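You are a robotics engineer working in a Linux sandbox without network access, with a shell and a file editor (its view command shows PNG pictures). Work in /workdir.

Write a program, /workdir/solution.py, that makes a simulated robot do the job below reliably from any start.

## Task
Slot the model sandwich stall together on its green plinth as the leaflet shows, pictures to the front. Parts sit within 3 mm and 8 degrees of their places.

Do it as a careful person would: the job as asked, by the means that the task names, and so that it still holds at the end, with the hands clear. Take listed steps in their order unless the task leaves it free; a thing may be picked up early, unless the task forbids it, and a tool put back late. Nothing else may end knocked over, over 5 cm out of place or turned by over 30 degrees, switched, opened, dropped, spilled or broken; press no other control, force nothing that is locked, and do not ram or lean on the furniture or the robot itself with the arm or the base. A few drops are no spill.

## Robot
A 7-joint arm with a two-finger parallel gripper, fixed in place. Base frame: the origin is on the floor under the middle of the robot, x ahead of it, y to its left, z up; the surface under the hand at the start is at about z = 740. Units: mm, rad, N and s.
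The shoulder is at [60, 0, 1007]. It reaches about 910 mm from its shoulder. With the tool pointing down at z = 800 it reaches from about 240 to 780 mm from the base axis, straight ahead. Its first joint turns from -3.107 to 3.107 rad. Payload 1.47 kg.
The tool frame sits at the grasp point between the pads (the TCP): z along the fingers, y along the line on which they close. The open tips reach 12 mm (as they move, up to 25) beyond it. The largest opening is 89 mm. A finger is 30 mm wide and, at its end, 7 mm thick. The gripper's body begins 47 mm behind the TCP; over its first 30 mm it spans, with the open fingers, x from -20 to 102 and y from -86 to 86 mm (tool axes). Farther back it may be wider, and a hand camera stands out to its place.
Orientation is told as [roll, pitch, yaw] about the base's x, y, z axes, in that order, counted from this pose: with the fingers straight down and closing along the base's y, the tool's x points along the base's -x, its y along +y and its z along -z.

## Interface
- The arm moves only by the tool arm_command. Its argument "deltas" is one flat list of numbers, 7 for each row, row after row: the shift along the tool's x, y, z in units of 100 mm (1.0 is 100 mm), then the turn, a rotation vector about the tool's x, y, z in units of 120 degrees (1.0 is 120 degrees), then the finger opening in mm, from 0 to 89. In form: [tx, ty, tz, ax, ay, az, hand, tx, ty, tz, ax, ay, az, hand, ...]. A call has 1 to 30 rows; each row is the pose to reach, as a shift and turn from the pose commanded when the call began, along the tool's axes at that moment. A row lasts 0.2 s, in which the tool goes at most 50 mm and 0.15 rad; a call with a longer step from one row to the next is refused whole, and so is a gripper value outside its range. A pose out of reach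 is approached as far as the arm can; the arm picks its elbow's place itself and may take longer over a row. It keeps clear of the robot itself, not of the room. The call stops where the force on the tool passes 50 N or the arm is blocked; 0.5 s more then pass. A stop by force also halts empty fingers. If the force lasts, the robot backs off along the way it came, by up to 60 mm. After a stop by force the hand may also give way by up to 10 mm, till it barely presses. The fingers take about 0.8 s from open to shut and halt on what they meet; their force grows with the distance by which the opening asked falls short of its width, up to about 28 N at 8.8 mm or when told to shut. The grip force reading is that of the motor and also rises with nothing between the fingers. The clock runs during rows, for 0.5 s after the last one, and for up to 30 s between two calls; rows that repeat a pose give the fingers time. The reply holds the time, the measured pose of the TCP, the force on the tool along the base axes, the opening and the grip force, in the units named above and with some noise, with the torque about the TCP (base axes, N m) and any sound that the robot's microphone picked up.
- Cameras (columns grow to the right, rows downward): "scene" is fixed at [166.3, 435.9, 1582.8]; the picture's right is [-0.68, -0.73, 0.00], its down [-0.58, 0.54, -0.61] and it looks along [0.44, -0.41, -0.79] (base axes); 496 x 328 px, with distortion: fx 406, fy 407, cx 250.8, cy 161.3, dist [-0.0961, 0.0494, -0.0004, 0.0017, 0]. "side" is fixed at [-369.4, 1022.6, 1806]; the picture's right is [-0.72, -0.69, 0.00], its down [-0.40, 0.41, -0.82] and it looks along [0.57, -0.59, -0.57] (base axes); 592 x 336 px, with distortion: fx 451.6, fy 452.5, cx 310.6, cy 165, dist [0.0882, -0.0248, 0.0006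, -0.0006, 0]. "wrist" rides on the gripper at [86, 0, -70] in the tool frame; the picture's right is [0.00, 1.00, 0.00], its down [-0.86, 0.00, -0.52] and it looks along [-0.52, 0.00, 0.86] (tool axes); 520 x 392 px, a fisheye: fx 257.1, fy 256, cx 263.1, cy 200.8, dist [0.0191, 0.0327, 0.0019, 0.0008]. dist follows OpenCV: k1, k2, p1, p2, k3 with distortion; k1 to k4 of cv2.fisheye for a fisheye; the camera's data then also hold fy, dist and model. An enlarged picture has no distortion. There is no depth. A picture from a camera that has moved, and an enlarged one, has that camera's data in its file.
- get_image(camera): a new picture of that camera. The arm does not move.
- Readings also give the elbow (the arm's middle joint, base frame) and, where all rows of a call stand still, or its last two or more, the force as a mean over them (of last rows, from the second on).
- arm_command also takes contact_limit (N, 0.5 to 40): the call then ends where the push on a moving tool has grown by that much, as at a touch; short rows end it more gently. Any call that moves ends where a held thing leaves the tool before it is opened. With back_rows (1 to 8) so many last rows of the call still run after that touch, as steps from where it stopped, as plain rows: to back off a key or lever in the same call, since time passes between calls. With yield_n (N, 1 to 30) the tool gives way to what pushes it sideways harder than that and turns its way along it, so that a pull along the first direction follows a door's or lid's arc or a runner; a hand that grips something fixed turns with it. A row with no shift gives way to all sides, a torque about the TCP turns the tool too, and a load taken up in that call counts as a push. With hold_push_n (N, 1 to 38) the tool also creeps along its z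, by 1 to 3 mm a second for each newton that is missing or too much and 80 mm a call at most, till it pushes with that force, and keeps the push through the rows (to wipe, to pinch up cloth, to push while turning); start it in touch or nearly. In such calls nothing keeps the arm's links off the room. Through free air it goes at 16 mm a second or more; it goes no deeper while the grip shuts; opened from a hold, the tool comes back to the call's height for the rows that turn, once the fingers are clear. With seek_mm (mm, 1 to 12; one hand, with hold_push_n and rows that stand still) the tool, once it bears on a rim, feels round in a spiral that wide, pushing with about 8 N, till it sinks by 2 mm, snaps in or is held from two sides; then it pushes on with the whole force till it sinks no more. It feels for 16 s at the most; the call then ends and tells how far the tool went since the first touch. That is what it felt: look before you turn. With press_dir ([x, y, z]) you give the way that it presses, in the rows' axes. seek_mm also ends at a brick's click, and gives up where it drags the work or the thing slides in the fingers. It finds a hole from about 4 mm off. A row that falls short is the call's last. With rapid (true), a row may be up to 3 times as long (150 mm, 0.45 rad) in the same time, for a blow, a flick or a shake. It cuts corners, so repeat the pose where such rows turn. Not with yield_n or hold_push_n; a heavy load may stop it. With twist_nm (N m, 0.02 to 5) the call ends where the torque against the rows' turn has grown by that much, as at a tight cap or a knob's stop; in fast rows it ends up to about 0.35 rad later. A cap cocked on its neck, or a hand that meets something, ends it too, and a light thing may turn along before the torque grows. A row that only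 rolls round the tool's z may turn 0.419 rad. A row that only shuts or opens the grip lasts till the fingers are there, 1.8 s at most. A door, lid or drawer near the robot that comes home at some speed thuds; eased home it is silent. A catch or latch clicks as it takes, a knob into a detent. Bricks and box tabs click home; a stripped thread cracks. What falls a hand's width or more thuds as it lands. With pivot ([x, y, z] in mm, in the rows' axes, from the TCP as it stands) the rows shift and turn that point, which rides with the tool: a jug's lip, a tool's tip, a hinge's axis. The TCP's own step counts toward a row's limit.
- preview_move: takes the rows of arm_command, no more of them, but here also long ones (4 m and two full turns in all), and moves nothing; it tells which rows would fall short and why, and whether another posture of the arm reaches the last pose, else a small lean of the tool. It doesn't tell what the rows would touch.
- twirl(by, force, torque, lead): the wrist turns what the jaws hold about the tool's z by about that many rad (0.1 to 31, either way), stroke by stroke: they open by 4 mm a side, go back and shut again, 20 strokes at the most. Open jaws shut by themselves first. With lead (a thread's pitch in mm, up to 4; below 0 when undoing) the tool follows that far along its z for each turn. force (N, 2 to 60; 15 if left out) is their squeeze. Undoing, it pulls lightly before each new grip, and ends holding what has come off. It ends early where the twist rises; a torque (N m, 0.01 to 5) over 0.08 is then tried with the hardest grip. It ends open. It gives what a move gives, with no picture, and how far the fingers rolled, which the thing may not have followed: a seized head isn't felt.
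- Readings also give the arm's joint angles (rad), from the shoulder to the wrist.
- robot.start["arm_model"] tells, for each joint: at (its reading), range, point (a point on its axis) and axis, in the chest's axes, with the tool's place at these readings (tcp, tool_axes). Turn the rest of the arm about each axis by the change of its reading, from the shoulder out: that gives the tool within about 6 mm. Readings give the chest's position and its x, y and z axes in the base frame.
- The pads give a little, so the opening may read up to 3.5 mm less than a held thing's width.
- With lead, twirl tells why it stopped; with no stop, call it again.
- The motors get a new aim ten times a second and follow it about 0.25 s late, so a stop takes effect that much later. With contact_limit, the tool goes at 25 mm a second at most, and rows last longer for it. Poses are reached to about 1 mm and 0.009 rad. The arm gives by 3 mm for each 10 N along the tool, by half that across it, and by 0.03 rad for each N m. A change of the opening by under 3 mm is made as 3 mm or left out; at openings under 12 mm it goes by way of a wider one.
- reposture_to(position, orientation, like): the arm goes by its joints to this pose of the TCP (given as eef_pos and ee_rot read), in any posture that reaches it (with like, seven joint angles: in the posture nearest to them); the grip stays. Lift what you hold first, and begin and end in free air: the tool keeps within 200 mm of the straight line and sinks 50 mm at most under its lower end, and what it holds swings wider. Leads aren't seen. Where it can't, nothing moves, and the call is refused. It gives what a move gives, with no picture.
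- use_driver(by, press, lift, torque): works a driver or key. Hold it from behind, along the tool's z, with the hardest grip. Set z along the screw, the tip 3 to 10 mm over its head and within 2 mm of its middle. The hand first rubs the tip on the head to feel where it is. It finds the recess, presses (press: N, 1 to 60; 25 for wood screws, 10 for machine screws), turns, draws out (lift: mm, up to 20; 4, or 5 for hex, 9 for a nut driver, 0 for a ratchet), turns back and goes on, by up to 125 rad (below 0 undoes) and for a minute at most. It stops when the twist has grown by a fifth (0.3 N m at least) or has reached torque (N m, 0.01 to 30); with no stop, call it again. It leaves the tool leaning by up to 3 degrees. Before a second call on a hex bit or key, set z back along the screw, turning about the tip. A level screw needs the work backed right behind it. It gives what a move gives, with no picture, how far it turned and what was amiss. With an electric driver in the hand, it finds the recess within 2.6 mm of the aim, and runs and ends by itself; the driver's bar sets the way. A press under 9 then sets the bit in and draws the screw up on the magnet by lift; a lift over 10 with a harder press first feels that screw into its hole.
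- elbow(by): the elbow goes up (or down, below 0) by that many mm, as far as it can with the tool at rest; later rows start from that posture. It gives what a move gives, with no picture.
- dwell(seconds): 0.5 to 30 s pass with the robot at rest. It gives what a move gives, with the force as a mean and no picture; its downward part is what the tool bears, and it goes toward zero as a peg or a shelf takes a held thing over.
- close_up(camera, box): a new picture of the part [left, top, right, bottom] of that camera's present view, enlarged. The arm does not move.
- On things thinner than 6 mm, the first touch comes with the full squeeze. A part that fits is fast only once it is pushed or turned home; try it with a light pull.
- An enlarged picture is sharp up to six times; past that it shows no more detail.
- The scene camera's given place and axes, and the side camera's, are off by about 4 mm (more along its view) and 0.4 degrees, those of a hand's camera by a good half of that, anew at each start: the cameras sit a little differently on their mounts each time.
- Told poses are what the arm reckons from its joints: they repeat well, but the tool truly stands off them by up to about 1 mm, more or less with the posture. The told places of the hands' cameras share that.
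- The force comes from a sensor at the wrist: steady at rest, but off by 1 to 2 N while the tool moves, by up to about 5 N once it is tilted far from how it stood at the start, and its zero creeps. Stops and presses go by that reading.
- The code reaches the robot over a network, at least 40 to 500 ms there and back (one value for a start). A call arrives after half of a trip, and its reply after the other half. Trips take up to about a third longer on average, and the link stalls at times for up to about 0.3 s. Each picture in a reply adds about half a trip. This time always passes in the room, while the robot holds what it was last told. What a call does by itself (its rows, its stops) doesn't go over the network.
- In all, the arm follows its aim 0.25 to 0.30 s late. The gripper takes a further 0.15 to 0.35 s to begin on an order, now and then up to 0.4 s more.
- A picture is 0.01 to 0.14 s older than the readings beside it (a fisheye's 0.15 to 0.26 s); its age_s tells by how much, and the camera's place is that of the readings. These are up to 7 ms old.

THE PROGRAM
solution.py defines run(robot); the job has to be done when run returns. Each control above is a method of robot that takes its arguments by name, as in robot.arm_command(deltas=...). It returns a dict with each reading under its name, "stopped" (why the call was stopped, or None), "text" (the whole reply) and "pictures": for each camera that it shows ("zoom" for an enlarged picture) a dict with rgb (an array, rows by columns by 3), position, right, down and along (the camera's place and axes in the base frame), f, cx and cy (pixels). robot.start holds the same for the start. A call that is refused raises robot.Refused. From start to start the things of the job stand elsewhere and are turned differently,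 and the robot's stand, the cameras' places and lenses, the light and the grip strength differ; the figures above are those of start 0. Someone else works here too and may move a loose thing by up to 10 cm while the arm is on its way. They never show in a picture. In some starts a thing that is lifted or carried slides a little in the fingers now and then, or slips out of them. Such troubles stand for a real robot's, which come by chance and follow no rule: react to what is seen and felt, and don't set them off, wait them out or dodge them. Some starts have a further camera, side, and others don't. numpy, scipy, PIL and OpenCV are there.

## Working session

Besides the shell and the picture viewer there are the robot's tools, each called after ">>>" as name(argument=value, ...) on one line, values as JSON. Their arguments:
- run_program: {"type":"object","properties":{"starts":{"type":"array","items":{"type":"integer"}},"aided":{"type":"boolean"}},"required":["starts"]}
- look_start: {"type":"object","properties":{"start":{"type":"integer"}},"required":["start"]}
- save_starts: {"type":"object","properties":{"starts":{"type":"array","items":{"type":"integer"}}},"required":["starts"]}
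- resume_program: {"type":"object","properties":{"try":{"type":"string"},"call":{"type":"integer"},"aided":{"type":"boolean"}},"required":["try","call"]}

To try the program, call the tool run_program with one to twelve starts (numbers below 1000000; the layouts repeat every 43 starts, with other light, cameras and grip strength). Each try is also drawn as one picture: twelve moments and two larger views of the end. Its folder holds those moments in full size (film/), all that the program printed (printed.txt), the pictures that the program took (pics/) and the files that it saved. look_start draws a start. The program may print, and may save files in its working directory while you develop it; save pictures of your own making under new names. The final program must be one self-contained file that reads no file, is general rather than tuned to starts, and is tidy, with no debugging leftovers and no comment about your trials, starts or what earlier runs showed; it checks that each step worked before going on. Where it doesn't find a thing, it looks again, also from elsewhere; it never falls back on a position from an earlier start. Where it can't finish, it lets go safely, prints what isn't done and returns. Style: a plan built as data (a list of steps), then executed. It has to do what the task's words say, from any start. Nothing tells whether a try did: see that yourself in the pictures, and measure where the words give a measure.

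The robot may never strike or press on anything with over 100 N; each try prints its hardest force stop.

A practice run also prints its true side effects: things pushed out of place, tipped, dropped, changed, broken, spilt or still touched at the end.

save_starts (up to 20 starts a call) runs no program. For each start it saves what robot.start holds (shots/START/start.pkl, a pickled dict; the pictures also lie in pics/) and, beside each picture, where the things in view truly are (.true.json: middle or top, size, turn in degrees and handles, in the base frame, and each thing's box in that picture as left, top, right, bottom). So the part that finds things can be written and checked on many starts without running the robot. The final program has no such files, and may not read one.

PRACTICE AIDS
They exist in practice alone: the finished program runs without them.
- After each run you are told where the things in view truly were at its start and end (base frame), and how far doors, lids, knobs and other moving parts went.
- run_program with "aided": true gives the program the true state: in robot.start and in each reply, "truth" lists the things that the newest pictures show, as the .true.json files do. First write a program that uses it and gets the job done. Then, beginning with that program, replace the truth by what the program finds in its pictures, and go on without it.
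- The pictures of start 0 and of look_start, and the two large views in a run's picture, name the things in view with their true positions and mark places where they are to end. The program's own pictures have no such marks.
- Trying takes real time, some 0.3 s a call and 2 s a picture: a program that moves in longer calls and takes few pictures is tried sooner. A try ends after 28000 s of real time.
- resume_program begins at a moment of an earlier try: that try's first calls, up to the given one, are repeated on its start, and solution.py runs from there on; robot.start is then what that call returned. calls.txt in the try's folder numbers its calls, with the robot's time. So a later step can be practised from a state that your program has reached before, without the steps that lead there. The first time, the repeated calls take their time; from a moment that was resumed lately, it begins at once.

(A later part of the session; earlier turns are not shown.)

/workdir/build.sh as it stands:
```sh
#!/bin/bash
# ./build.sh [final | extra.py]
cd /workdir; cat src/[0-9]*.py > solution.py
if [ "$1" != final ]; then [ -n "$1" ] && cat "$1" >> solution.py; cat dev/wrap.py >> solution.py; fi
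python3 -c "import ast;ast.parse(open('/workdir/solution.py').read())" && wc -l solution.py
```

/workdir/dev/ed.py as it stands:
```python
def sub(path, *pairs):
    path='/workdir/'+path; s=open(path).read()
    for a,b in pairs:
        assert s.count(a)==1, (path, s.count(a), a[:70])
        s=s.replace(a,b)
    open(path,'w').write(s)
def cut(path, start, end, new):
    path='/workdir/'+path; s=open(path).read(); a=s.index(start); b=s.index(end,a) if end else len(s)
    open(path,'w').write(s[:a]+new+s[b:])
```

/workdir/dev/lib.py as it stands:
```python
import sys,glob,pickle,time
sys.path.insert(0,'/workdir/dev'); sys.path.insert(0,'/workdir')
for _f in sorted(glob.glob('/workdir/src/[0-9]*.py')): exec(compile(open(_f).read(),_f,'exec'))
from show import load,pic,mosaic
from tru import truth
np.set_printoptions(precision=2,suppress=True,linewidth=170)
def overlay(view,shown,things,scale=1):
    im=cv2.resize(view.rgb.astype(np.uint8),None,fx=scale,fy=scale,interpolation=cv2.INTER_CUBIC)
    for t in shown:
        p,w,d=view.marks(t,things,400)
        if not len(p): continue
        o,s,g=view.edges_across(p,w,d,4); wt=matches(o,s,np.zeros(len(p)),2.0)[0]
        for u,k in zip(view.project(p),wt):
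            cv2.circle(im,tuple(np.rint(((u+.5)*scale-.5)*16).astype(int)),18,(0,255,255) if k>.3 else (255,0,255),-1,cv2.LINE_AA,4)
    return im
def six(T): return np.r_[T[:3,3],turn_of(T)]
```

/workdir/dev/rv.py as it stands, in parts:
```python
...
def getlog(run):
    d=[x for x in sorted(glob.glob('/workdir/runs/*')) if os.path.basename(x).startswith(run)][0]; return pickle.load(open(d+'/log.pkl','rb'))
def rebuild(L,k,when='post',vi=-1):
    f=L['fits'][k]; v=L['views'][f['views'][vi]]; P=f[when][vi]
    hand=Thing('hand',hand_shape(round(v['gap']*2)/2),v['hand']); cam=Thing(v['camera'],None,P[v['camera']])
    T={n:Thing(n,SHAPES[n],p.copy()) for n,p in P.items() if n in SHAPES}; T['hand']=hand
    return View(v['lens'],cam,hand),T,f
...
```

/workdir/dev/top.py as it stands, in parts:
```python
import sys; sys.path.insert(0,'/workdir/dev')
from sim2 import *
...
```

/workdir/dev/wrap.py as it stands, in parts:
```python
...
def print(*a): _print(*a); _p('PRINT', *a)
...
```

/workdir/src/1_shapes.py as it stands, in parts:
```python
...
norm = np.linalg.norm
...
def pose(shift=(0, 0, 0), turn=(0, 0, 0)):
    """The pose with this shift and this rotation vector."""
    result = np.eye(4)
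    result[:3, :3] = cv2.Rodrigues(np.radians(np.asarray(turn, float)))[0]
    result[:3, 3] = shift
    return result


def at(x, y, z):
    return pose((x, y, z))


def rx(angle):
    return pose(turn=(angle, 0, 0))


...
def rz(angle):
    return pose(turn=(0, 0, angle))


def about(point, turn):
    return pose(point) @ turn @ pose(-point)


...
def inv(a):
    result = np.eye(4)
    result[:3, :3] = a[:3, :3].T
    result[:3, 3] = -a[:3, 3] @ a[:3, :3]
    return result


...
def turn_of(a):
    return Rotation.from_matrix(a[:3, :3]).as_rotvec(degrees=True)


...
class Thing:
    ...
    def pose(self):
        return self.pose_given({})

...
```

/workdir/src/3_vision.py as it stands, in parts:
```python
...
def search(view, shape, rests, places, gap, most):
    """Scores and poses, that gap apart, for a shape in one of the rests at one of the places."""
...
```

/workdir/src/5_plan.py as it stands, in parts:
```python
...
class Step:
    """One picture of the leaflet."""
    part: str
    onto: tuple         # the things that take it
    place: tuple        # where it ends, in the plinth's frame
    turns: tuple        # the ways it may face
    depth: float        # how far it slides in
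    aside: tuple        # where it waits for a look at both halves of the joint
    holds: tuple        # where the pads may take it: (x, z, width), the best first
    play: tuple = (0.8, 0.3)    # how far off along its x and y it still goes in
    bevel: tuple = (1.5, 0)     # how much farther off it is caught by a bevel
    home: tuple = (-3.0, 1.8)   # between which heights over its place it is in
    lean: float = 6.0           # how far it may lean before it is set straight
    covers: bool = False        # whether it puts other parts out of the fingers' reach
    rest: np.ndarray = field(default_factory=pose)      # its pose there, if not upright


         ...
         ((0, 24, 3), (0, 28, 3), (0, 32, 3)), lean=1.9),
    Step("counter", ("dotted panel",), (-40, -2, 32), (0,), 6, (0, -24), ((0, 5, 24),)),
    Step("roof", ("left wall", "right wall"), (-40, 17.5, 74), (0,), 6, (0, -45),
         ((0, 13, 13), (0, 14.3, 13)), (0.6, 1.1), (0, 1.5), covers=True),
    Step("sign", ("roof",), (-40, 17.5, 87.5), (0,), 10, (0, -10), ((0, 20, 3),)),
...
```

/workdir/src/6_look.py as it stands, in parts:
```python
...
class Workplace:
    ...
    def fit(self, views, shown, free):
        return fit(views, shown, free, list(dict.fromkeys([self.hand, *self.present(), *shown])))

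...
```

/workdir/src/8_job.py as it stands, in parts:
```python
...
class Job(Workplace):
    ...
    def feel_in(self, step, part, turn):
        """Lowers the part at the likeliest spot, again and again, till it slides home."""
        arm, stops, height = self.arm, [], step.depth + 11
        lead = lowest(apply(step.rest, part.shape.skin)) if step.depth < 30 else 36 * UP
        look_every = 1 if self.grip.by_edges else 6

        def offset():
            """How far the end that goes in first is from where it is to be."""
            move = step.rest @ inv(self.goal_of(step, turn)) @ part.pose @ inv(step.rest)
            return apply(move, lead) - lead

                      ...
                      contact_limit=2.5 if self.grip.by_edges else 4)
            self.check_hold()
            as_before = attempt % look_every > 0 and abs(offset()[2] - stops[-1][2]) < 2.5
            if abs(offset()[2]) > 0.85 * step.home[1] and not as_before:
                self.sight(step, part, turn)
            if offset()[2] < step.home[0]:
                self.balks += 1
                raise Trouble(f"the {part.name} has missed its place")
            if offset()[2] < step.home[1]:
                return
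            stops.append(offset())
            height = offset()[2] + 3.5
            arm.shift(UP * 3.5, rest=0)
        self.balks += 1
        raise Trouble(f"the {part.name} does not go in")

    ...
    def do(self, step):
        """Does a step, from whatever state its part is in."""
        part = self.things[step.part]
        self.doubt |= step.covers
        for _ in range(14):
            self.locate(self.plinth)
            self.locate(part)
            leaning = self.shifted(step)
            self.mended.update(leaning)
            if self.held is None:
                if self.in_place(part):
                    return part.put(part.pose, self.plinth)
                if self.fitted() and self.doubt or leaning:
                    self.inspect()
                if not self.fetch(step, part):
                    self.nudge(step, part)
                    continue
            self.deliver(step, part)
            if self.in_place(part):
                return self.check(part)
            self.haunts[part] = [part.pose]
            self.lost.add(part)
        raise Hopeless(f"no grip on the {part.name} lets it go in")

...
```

View /workdir/m.png

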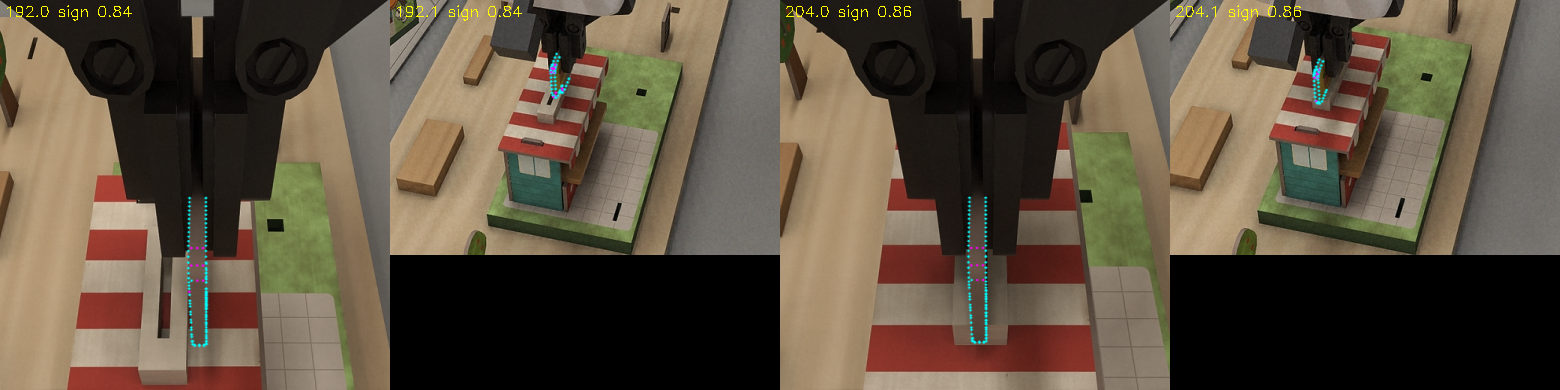

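```bash
cd /workdir; cat > /tmp/ed3.py <<'EOF'
import sys; sys.path.insert(0,'/workdir/dev')
from ed import *
sub('src/8_job.py',
('''            if offset()[2] < step.home[1]:
                return
            stops.append(offset())
''','''            stops.append(offset())
            nearly_home = sum(stop[2] < min(4, step.depth / 2.5) for stop in stops)
            if offset()[2] < step.home[1] or nearly_home > 2:
                return
'''),
('''till it slides home."""''','''till it slides as far as it goes."""'''))
EOF
python3 /tmp/ed3.py; for r in 252 253; do echo == $r; grep -n "plinth:\[" runs/053_start$r/trace.txt | awk '$0 ~ /q=(0\.[89]|1)/' | python3 -c "
import sys,re
for l in sys.stdin:
    m=re.search(r'plinth:\[([^\]]*)\]',l); v=list(map(float,m[1].split()))
    if abs(v[0])+abs(v[1])>2: print(l.strip()[:110])
" | tail -n +2 | tail -4; grep "<< \(fetch\|seat\|nudge\)" runs/053_start$r/trace.txt | sed 's/  */ /g; s/array//g' | cut -c1-70 | tr '\n' ';' | cut -c1-2000; done
```

```text
== 252
25:[15 39]   fit#5 v[3] q=1.00 plinth:[-1.    2.29  0.    0.    0.   -0.01] wrist:[ 0.    0.   -0.06  0.    0.
26:[15 39]   fit#6 v[4] q=1.00 plinth:[ 2.39  1.11  0.    0.    0.   -0.01] wrist:[ 0.   -0.   -0.04  0.    0.
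273:[119 328]   fit#103 v[43] q=0.98 plinth:[1.81 6.65 0.   0.   0.   0.79]
342:[149 376]   fit#115 v[45] q=0.98 plinth:[0.35 6.46 0.   0.   0.   0.55]
[47 129] << fetch (([ 3., 0., 77., 0., 10., 0.]), 3, np.False_) cpu 3.;[54 147] << seat (True, ('plinth',), (-40, 45, 0), ([0., 0., 0.])) cpu;[62 165] << fetch (([-0., 0., 80., 0., -0., 0.]), 3, np.False_) cpu 2.;[70 194] << seat (True, ('plinth',), (-86.5, 21.5, 0), ([0., 0., 0.]));[78 214] << fetch (([ 0., -0., 80., 0., -0., 180.]), 3, np.False_) cpu;[87 242] << seat (True, ('plinth',), (6.5, 21.5, 0), ([0., 0., 0.])) c;[95 261] << fetch (([-0., 0., 45., 0., -0., 0.]), 3, np.False_) cpu 1.;[103 289] << seat (True, ('plinth',), (-40, -2, 0), ([0., 0., 0.])) cp;[111 308] << fetch (([-0., 0., 22., 0., -0., 0.]), 24, np.False_) cpu ;[155 390] << seat (True, ('dotted panel',), (-40, -2, 32), ([0., 0., 0;[179 460] << fetch (([-0., 0., 31., 0., -0., 0.]), 13, np.False_) cpu ;[186 481] << seat (True, ('left wall', 'right wall'), (-40, 17.5, 74),;[195 501] << fetch (([-0., 0., 37., 0., -0., 0.]), 3, np.False_) cpu 2;[202 520] << seat (True, ('roof',), (-40, 17.5, 87.5), ([0., 0., 0.]));[210 538] << fetch (([-0., 0., 61., 0., -0., 0.]), 3, np.False_) cpu 2;[217 557] << seat (True, ('plinth',), (66, 28, 0), ([0., 0., 0.])) cpu;[226 584] << fetch (([ 21., -0., 67., 0., -0., 180.]), 3, np.False_) c;[235 616] << seat (True, ('dark tree',), (66, 28, 0), ([0., 0., 0.])) ;[243 637] << fetch (([ 7., 0., -11., 0., 150., 0.]), 22, np.False_) cp;[262 696] << fetch (([16., 0., 29., 0., 70., 0.]), 34, np.False_) cpu ;[270 719] << seat (True, ('plinth',), (58, -31, 0), ([0., 0., 0.])) cp;[280 750] << fetch (([ 15., -0., 51., 147., 0., 103.]), 46, np.False_);[301 818] << fetch (([ 6., -0., 67., 47., 0., 174.]), 46, np.False_) c;[308 840] << seat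 (True, ('table',), (58, -31, 7), ([0., 0., 0.])) cpu;[319 875] << fetch (([-4., 0., 56., 0., -0., 0.]), 3, np.False_) cpu 4;[330 902] << seat (True, ('plinth',), (-78, -42, 0), ([0., 0., 0.])) c;
== 253
35:[17 46]   fit#8 v[3] q=1.00 plinth:[ 2.05  0.04  0.    0.    0.   -0.01] wrist:[0.   0.   2.85 0.   0.   0.
36:[17 46]   fit#9 v[4] q=1.00 plinth:[-2.98  1.29  0.    0.    0.    0.03] wrist:[0.   0.   0.34 0.   0.   0.
37:[17 46]   fit#10 v[5] q=1.00 plinth:[ 1.57  3.29  0.    0.    0.   -0.03] wrist:[0.   0.   0.01 0.   0.   0
263:[115 316]   fit#97 v[39] q=1.00 plinth:[2.01 4.86 0.   0.   0.   0.51]
[41 110] << fetch (([ 1., 0., 77., 0., 5., 0.]), 3, np.False_) cpu 3.0;[48 130] << seat (True, ('plinth',), (-40, 45, 0), ([0., 0., 0.])) cpu;[56 147] << fetch (([-0., 0., 80., 0., -0., 0.]), 3, np.False_) cpu 2.;[64 176] << seat (True, ('plinth',), (-86.5, 21.5, 0), ([0., 0., 0.]));[72 198] << fetch (([-0., 0., 80., 0., -0., 0.]), 3, np.False_) cpu 2.;[80 223] << seat (True, ('plinth',), (6.5, 21.5, 0), ([0., 0., 0.])) c;[88 242] << fetch (([-0., 0., 49., 0., -0., 0.]), 3, np.False_) cpu 1.;[96 270] << seat (True, ('plinth',), (-40, -2, 0), ([0., 0., 0.])) cpu;[104 290] << fetch (([-0., 0., 22., 0., -0., 0.]), 24, np.False_) cpu ;[121 329] << seat (True, ('dotted panel',), (-40, -2, 32), ([0., 0., 0;[134 365] << fetch (([-0., 0., 31., 0., -0., 0.]), 13, np.False_) cpu ;[143 390] << seat (True, ('left wall', 'right wall'), (-40, 17.5, 74),;[152 410] << fetch (([-0., 0., 37., 0., -0., 0.]), 3, np.False_) cpu 2;[160 431] << seat (True, ('roof',), (-40, 17.5, 87.5), ([0., 0., 0.]));[168 451] << fetch (([-0., 0., 61., 0., -0., 0.]), 3, np.False_) cpu 2;[176 470] << seat (True, ('plinth',), (66, 28, 0), ([0., 0., 0.])) cpu;[199 541] << fetch (([ 21., -0., 67., 0., -0., 180.]),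 3, np.False_) c;[209 574] << seat (True, ('dark tree',), (66, 28, 0), ([0., 0., 0.])) ;[217 594] << fetch (([ 7., 0., -11., 0., 150., 0.]), 22, np.False_) cp;[237 664] << fetch (([13., 0., 28., 0., 70., 0.]), 34, np.False_) cpu ;[244 684] << seat (True, ('plinth',), (58, -31, 0), ([0., 0., 0.])) cp;[254 718] << fetch (([-0., 0., 69., 0., -0., 0.]), 46, np.False_) cpu ;[261 738] << seat (True, ('table',), (58, -31, 7), ([0., 0., 0.])) cpu;[270 758] << fetch (([-4., 0., 56., 0., -0., 0.]), 3, np.False_) cpu 2;[277 780] << seat (True, ('plinth',), (-78, -42, 0), ([0., 0., 0.])) c;
```

```bash
cd /workdir; awk -F'[][ ]' '($2>=111 && $2<=124)' runs/053_start252/trace.txt | grep -v "q=0.[0-7]" | sed 's/  */ /g; s/array//g' | cut -c1-130 | head -48; cd dev; ks=$(awk -F'[][ ]' '($2>=113 && $2<=120)' ../runs/053_start252/trace.txt | grep "counter:" | grep "v\[[0-9]*\]" | awk '{print $3}' | sed 's/fit#//'); echo $ks; python3 rv.py 053_start252 3 480 $ks 103
```

```text
[111 308] @arm 8 cont=12 [731.2 -11.3 812.4] [ 0.1 -0.3 -90.4] F [-0.1 0.3 -0.4] g 24.2 28.5 j3 0.01 
[111 308] << fetch (([-0., 0., 22., 0., -0., 0.]), 24, np.False_) cpu 2.4
[111 308] snap#9 deliver
[111 308] >> seat counter
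[112 315] @arm 19 [554.9 -2.3 847.4] [ -0.4 -0.1 -89.9] F [-0.1 0.1 -0.1] g 24.2 27.6 j3 0.038 
[113 319] @arm 16 [575.6 103.8 847.4] [ 0.2 0.1 -90.4] F [-0.3 0.2 -0.1] g 24.2 27.9 j3 0.063 
[113 319] >> sight counter
[114 319] fit#91 v[41] q=1.00 plinth:[0.33 0.04 0. 0. 0. 0.02]
[115 319] fit#92 v[42] q=0.98 scene:[ 0.08 -0.29 -0.05 0. -0. 0.02]
[115 319] fit#93 v[41] q=0.88 dotted panel:[-0.01 -0.11 0. 0.07 0. 0.06]
[115 319] fit#95 v[41] q=0.88 dotted panel:[-0.11 -0.07 -0. 0.04 -0.01 0.08]
[115 319] fit#97 v[41, 42] q=0.94 counter:[-0.08 0.21 0.38 0.02 0.13 -0.39]
[115 319] fit#98 v[41, 42] q=0.94 counter:[-0.06 0.22 4.32 0.02 0.1 -0.39]
[115 319] fit#99 v[41, 42] q=0.94 counter:[-0.04 0.24 8.26 0.02 0.06 -0.39]
[115 319] fit#101 v[41] q=0.94 counter:[-0.02 -0. 0.02 0. 0. -0.03]
[116 325] @arm 8 cont=4 [598.4 103.2 842.9] [ -0.3 -0.5 -90. ] F [-1.9 0.3 0.3] g 24.2 28.2 j3 0.058 
[116 325] off [ 0.02 -0.52 16.89 -0.2 -0.21 -0.24]
[117 326] @arm 3 cont=4 [598.8 103.5 843.1] [ 0.1 -0.4 -89.7] F [-1.7 -0.1 0.7] g 24.2 27.6 j3 0.059 
[117 326] off [-0.32 0.03 17.09 0.2 -0.1 0.11]
[118 328] @arm 8 cont=4 [599. 103.1 832.4] [ 0.1 -0.3 -89.6] F [-0.9 0. 0.3] g 24.2 28.1 j3 0.061 stopped in row 6: the force on t
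[118 328] off! [0.04 0.23 6.39 0.2 0.02 0.17]
[118 328] >> sight counter
[119 328] fit#103 v[43] q=0.98 plinth:[1.81 6.65 0. 0. 0. 0.79]
[120 328] fit#104 v[44] q=0.99 scene:[ 0.43 -1.05 0.05 0. 0. 0.01]
[120 328] fit#109 v[43, 44] q=0.87 counter:[-0.12 0.02 0.18 -0.01 0.12 0.04]
[120 328] fit#110 v[43, 44] q=0.87 counter:[-0.02 0.02 4.04 -0.01 0.02 0.07]
[120 328] fit#111 v[43, 44] q=0.87 counter:[ 0.08 0.03 7.9 -0.02 -0.07 0.09]
[120 328] fit#113 v[43] q=0.96 counter:[-0.01 0. 0.02 -0.01 0.01 0. ]
[121 332] @arm 1 [598.9 103.1 835.3] [ 0.2 -0.3 -89.6] F [-0.6 0.3 -0.1] g 24.2 27.6 j3 0.061 
[121 332] off [-1.73 -5.6 9.07 0.25 -0.08 -0.56]
[122 334] @arm 4 cont=4 [601.4 102.7 836.7] [ 0.1 -0.3 -89.5] F [-0.2 0.3 -0.1] g 24.2 28.3 j3 0.061 stopped in row 3: the force o
[122 334] off! [-1.3 -3.15 10.47 0.14 -0.08 -0.44]
[123 336] @arm 3 cont=4 [604.1 101.2 835.8] [ -0.1 -0.3 -89.2] F [-2.3 0.2 0.9] g 24.2 27.8 j3 0.063 
[123 336] off [ 0.23 -0.55 9.57 -0.09 -0.08 -0.16]
[124 337] @arm 3 cont=4 [604.8 101.7 836.3] [ 0. -0.4 -89.2] F [-2. 0. 0.6] g 24.2 28.3 j3 0.061 
[124 337] off [-0.22 0.19 10.07 0.02 -0.19 -0.16]
101 113
```

View /workdir/m.png

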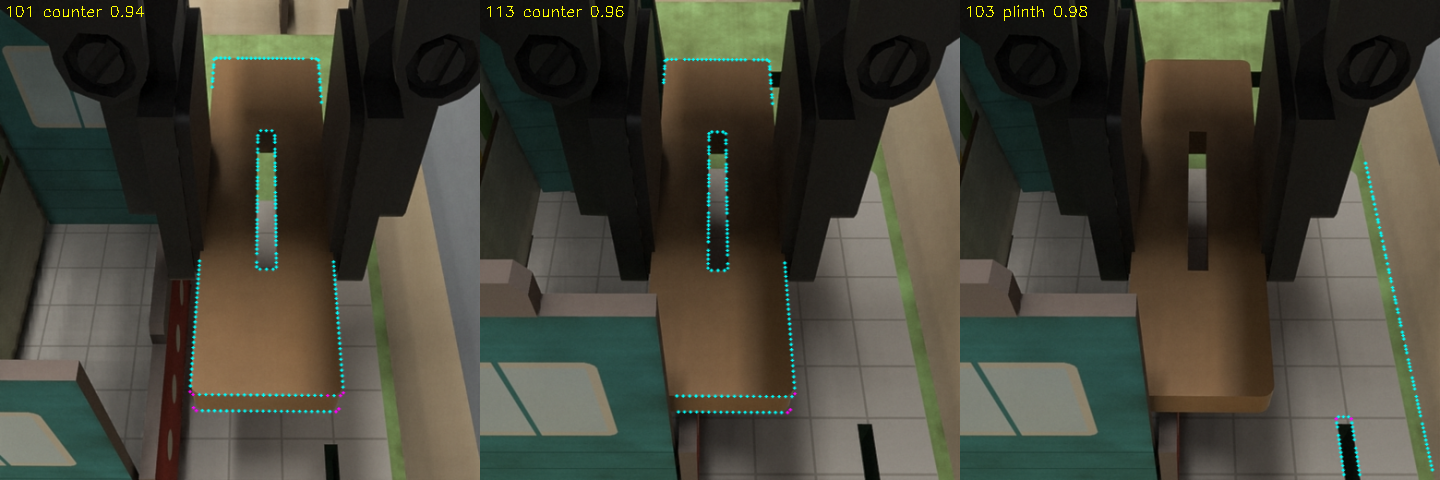

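```bash
cd /workdir; for d in runs/053_*; do echo $d $(grep -c ">> straighten" $d/trace.txt) $(grep ">> straighten" $d/trace.txt | awk '{print $1,$5,$6}' | tr '\n' ' ') "| counter stops:" $(awk '/>> seat counter/{f=1} />> check counter/{f=0} f' $d/trace.txt | grep -c "off!") $(awk '/>> seat counter/{f=1} />> check counter/{f=0} f' $d/trace.txt | grep "@arm" | sed -n '3,4p' | grep -o "F \[[^]]*\]" | tr '\n' ' '); done; cd dev; export OMP_NUM_THREADS=1; cat > /tmp/w.py <<'EOF'
import sys; sys.path.insert(0,'/workdir/dev')
from rv import *
fit.__globals__['pivot_of']=lambda t:np.array([0,0,-5.0])
for run,lo,hi in (('053_start252',60,120),('053_start253',55,116)):
  L=getlog(run); last={}; print(run)
  for k,f in enumerate(L['fits']):
    for j,i in enumerate(f['views']):
        if L['views'][i]['camera']=='wrist' and lo<=L['views'][i]['call']<=hi: last[i]=(k,j)
  for i,(k,j) in sorted(last.items()):
    v,T,f=rebuild(L,k,'post',j); out=[]
    for n,pl in (('left wall',at(-86.5,21.5,0)@rz(90)),('right wall',at(6.5,21.5,0)@rz(90))):
        w=T[n]; tab=[]; b=w.local
        if norm(w.centre-T['plinth'].centre)>105: continue
        for lean in (-3.5,-1.7,0,1.7,3.5):
            w.local=T['plinth'].pose@pl@about(np.array([0,0,-5.]),rx(lean)); q=fit([v],[w],{w:(0.4,0.3,0.3,0.5,0.3,0.5)},list(T.values())); tab.append((q,turn_of(inv(T['plinth'].pose@pl)@w.pose)[0]))
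        w.local=b
        if max(tab)[0]>0.5: out.append(n[:5]+' %.2f@%.1f'%max(tab))
    if out: print(' ',i,L['views'][i]['call'],f['shown'],' | '.join(out))
EOF
python3 /tmp/w.py
```

```text
runs/053_start218 0 | counter stops: 1 F [ 0. 0.5 -0.3] F [-0.1 0.5 -0.3]
runs/053_start222 0 | counter stops: 1 F [0.1 0.4 0.1] F [ 0.1 0.3 -0.1]
runs/053_start223 3 [280 roof [291 back wall [479 back wall | counter stops: 1 F [-0.5 -0.2 0. ] F [-0.1 -0.1 0.1]
runs/053_start236 1 [263 back wall | counter stops: 1 F [ 0. -0.2 0.4] F [0.2 0.1 1.2]
runs/053_start239 2 [163 right wall [175 right wall | counter stops: 1 F [ 0.1 -0.1 -0.3] F [ 0.2 -0.2 -0.5]
runs/053_start241 0 | counter stops: 1 F [0. 0. 0.1] F [0.1 0.1 0.1]
runs/053_start243 1 [134 left wall | counter stops: 1 F [-0.4 -0.4 -0.2] F [-0.2 -0.3 -0.4]
runs/053_start244 1 [288 back wall | counter stops: 1 F [-0.1 0.4 -0.5] F [-0.2 0.7 -0.5]
runs/053_start245 0 | counter stops: 1 F [-0.4 -0.3 0.5] F [-0.5 -0.2 0.5]
runs/053_start251 0 | counter stops: 1 F [0.2 0.4 0.1] F [0. 0.5 0. ]
runs/053_start252 1 [161 back wall | counter stops: 9 F [-1.9 0.3 0.3] F [-1.7 -0.1 0.7]
runs/053_start253 1 [182 dark tree | counter stops: 3 F [-0.2 0.1 0.5] F [-2.4 0.2 1.4]
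053_start252
  28 71 ['left wall'] left  0.93@-0.0
  33 88 ['right wall'] right 0.92@-0.1
  36 98 ['dotted panel'] left  0.95@0.0
  38 104 ['dotted panel'] left  0.90@-0.4 | right 0.57@-3.5
  41 114 ['counter'] left  0.98@-0.1
  43 119 ['counter'] left  0.91@-1.0
053_start253
  24 65 ['left wall'] left  0.93@-0.1
  29 81 ['right wall'] right 0.86@0.1
  32 91 ['dotted panel'] left  0.96@0.4
  34 97 ['dotted panel'] left  0.88@0.2 | right 0.57@-3.5
  37 107 ['counter'] left  0.99@0.5
  39 115 ['counter'] left  0.93@0.1 | right 0.70@-3.5
```

```bash
cd /workdir; cat > /tmp/ed4.py <<'EOF'
import sys; sys.path.insert(0,'/workdir/dev')
from ed import *
sub('src/5_plan.py',
('''    covers: bool = False        # whether it puts other parts out of the fingers' reach
''','''    spans: bool = False         # whether it reaches from wall to wall, which have to stand true for it
'''),
('covers=True','spans=True'),
('(0, -24), ((0, 5, 24),)),','(0, -24), ((0, 5, 24),), spans=True),'))
sub('src/8_job.py',('step.covers','step.spans'))
EOF
python3 /tmp/ed4.py && awk 'length>108' src/*.py; ./build.sh
```

```text
2427 solution.py
```

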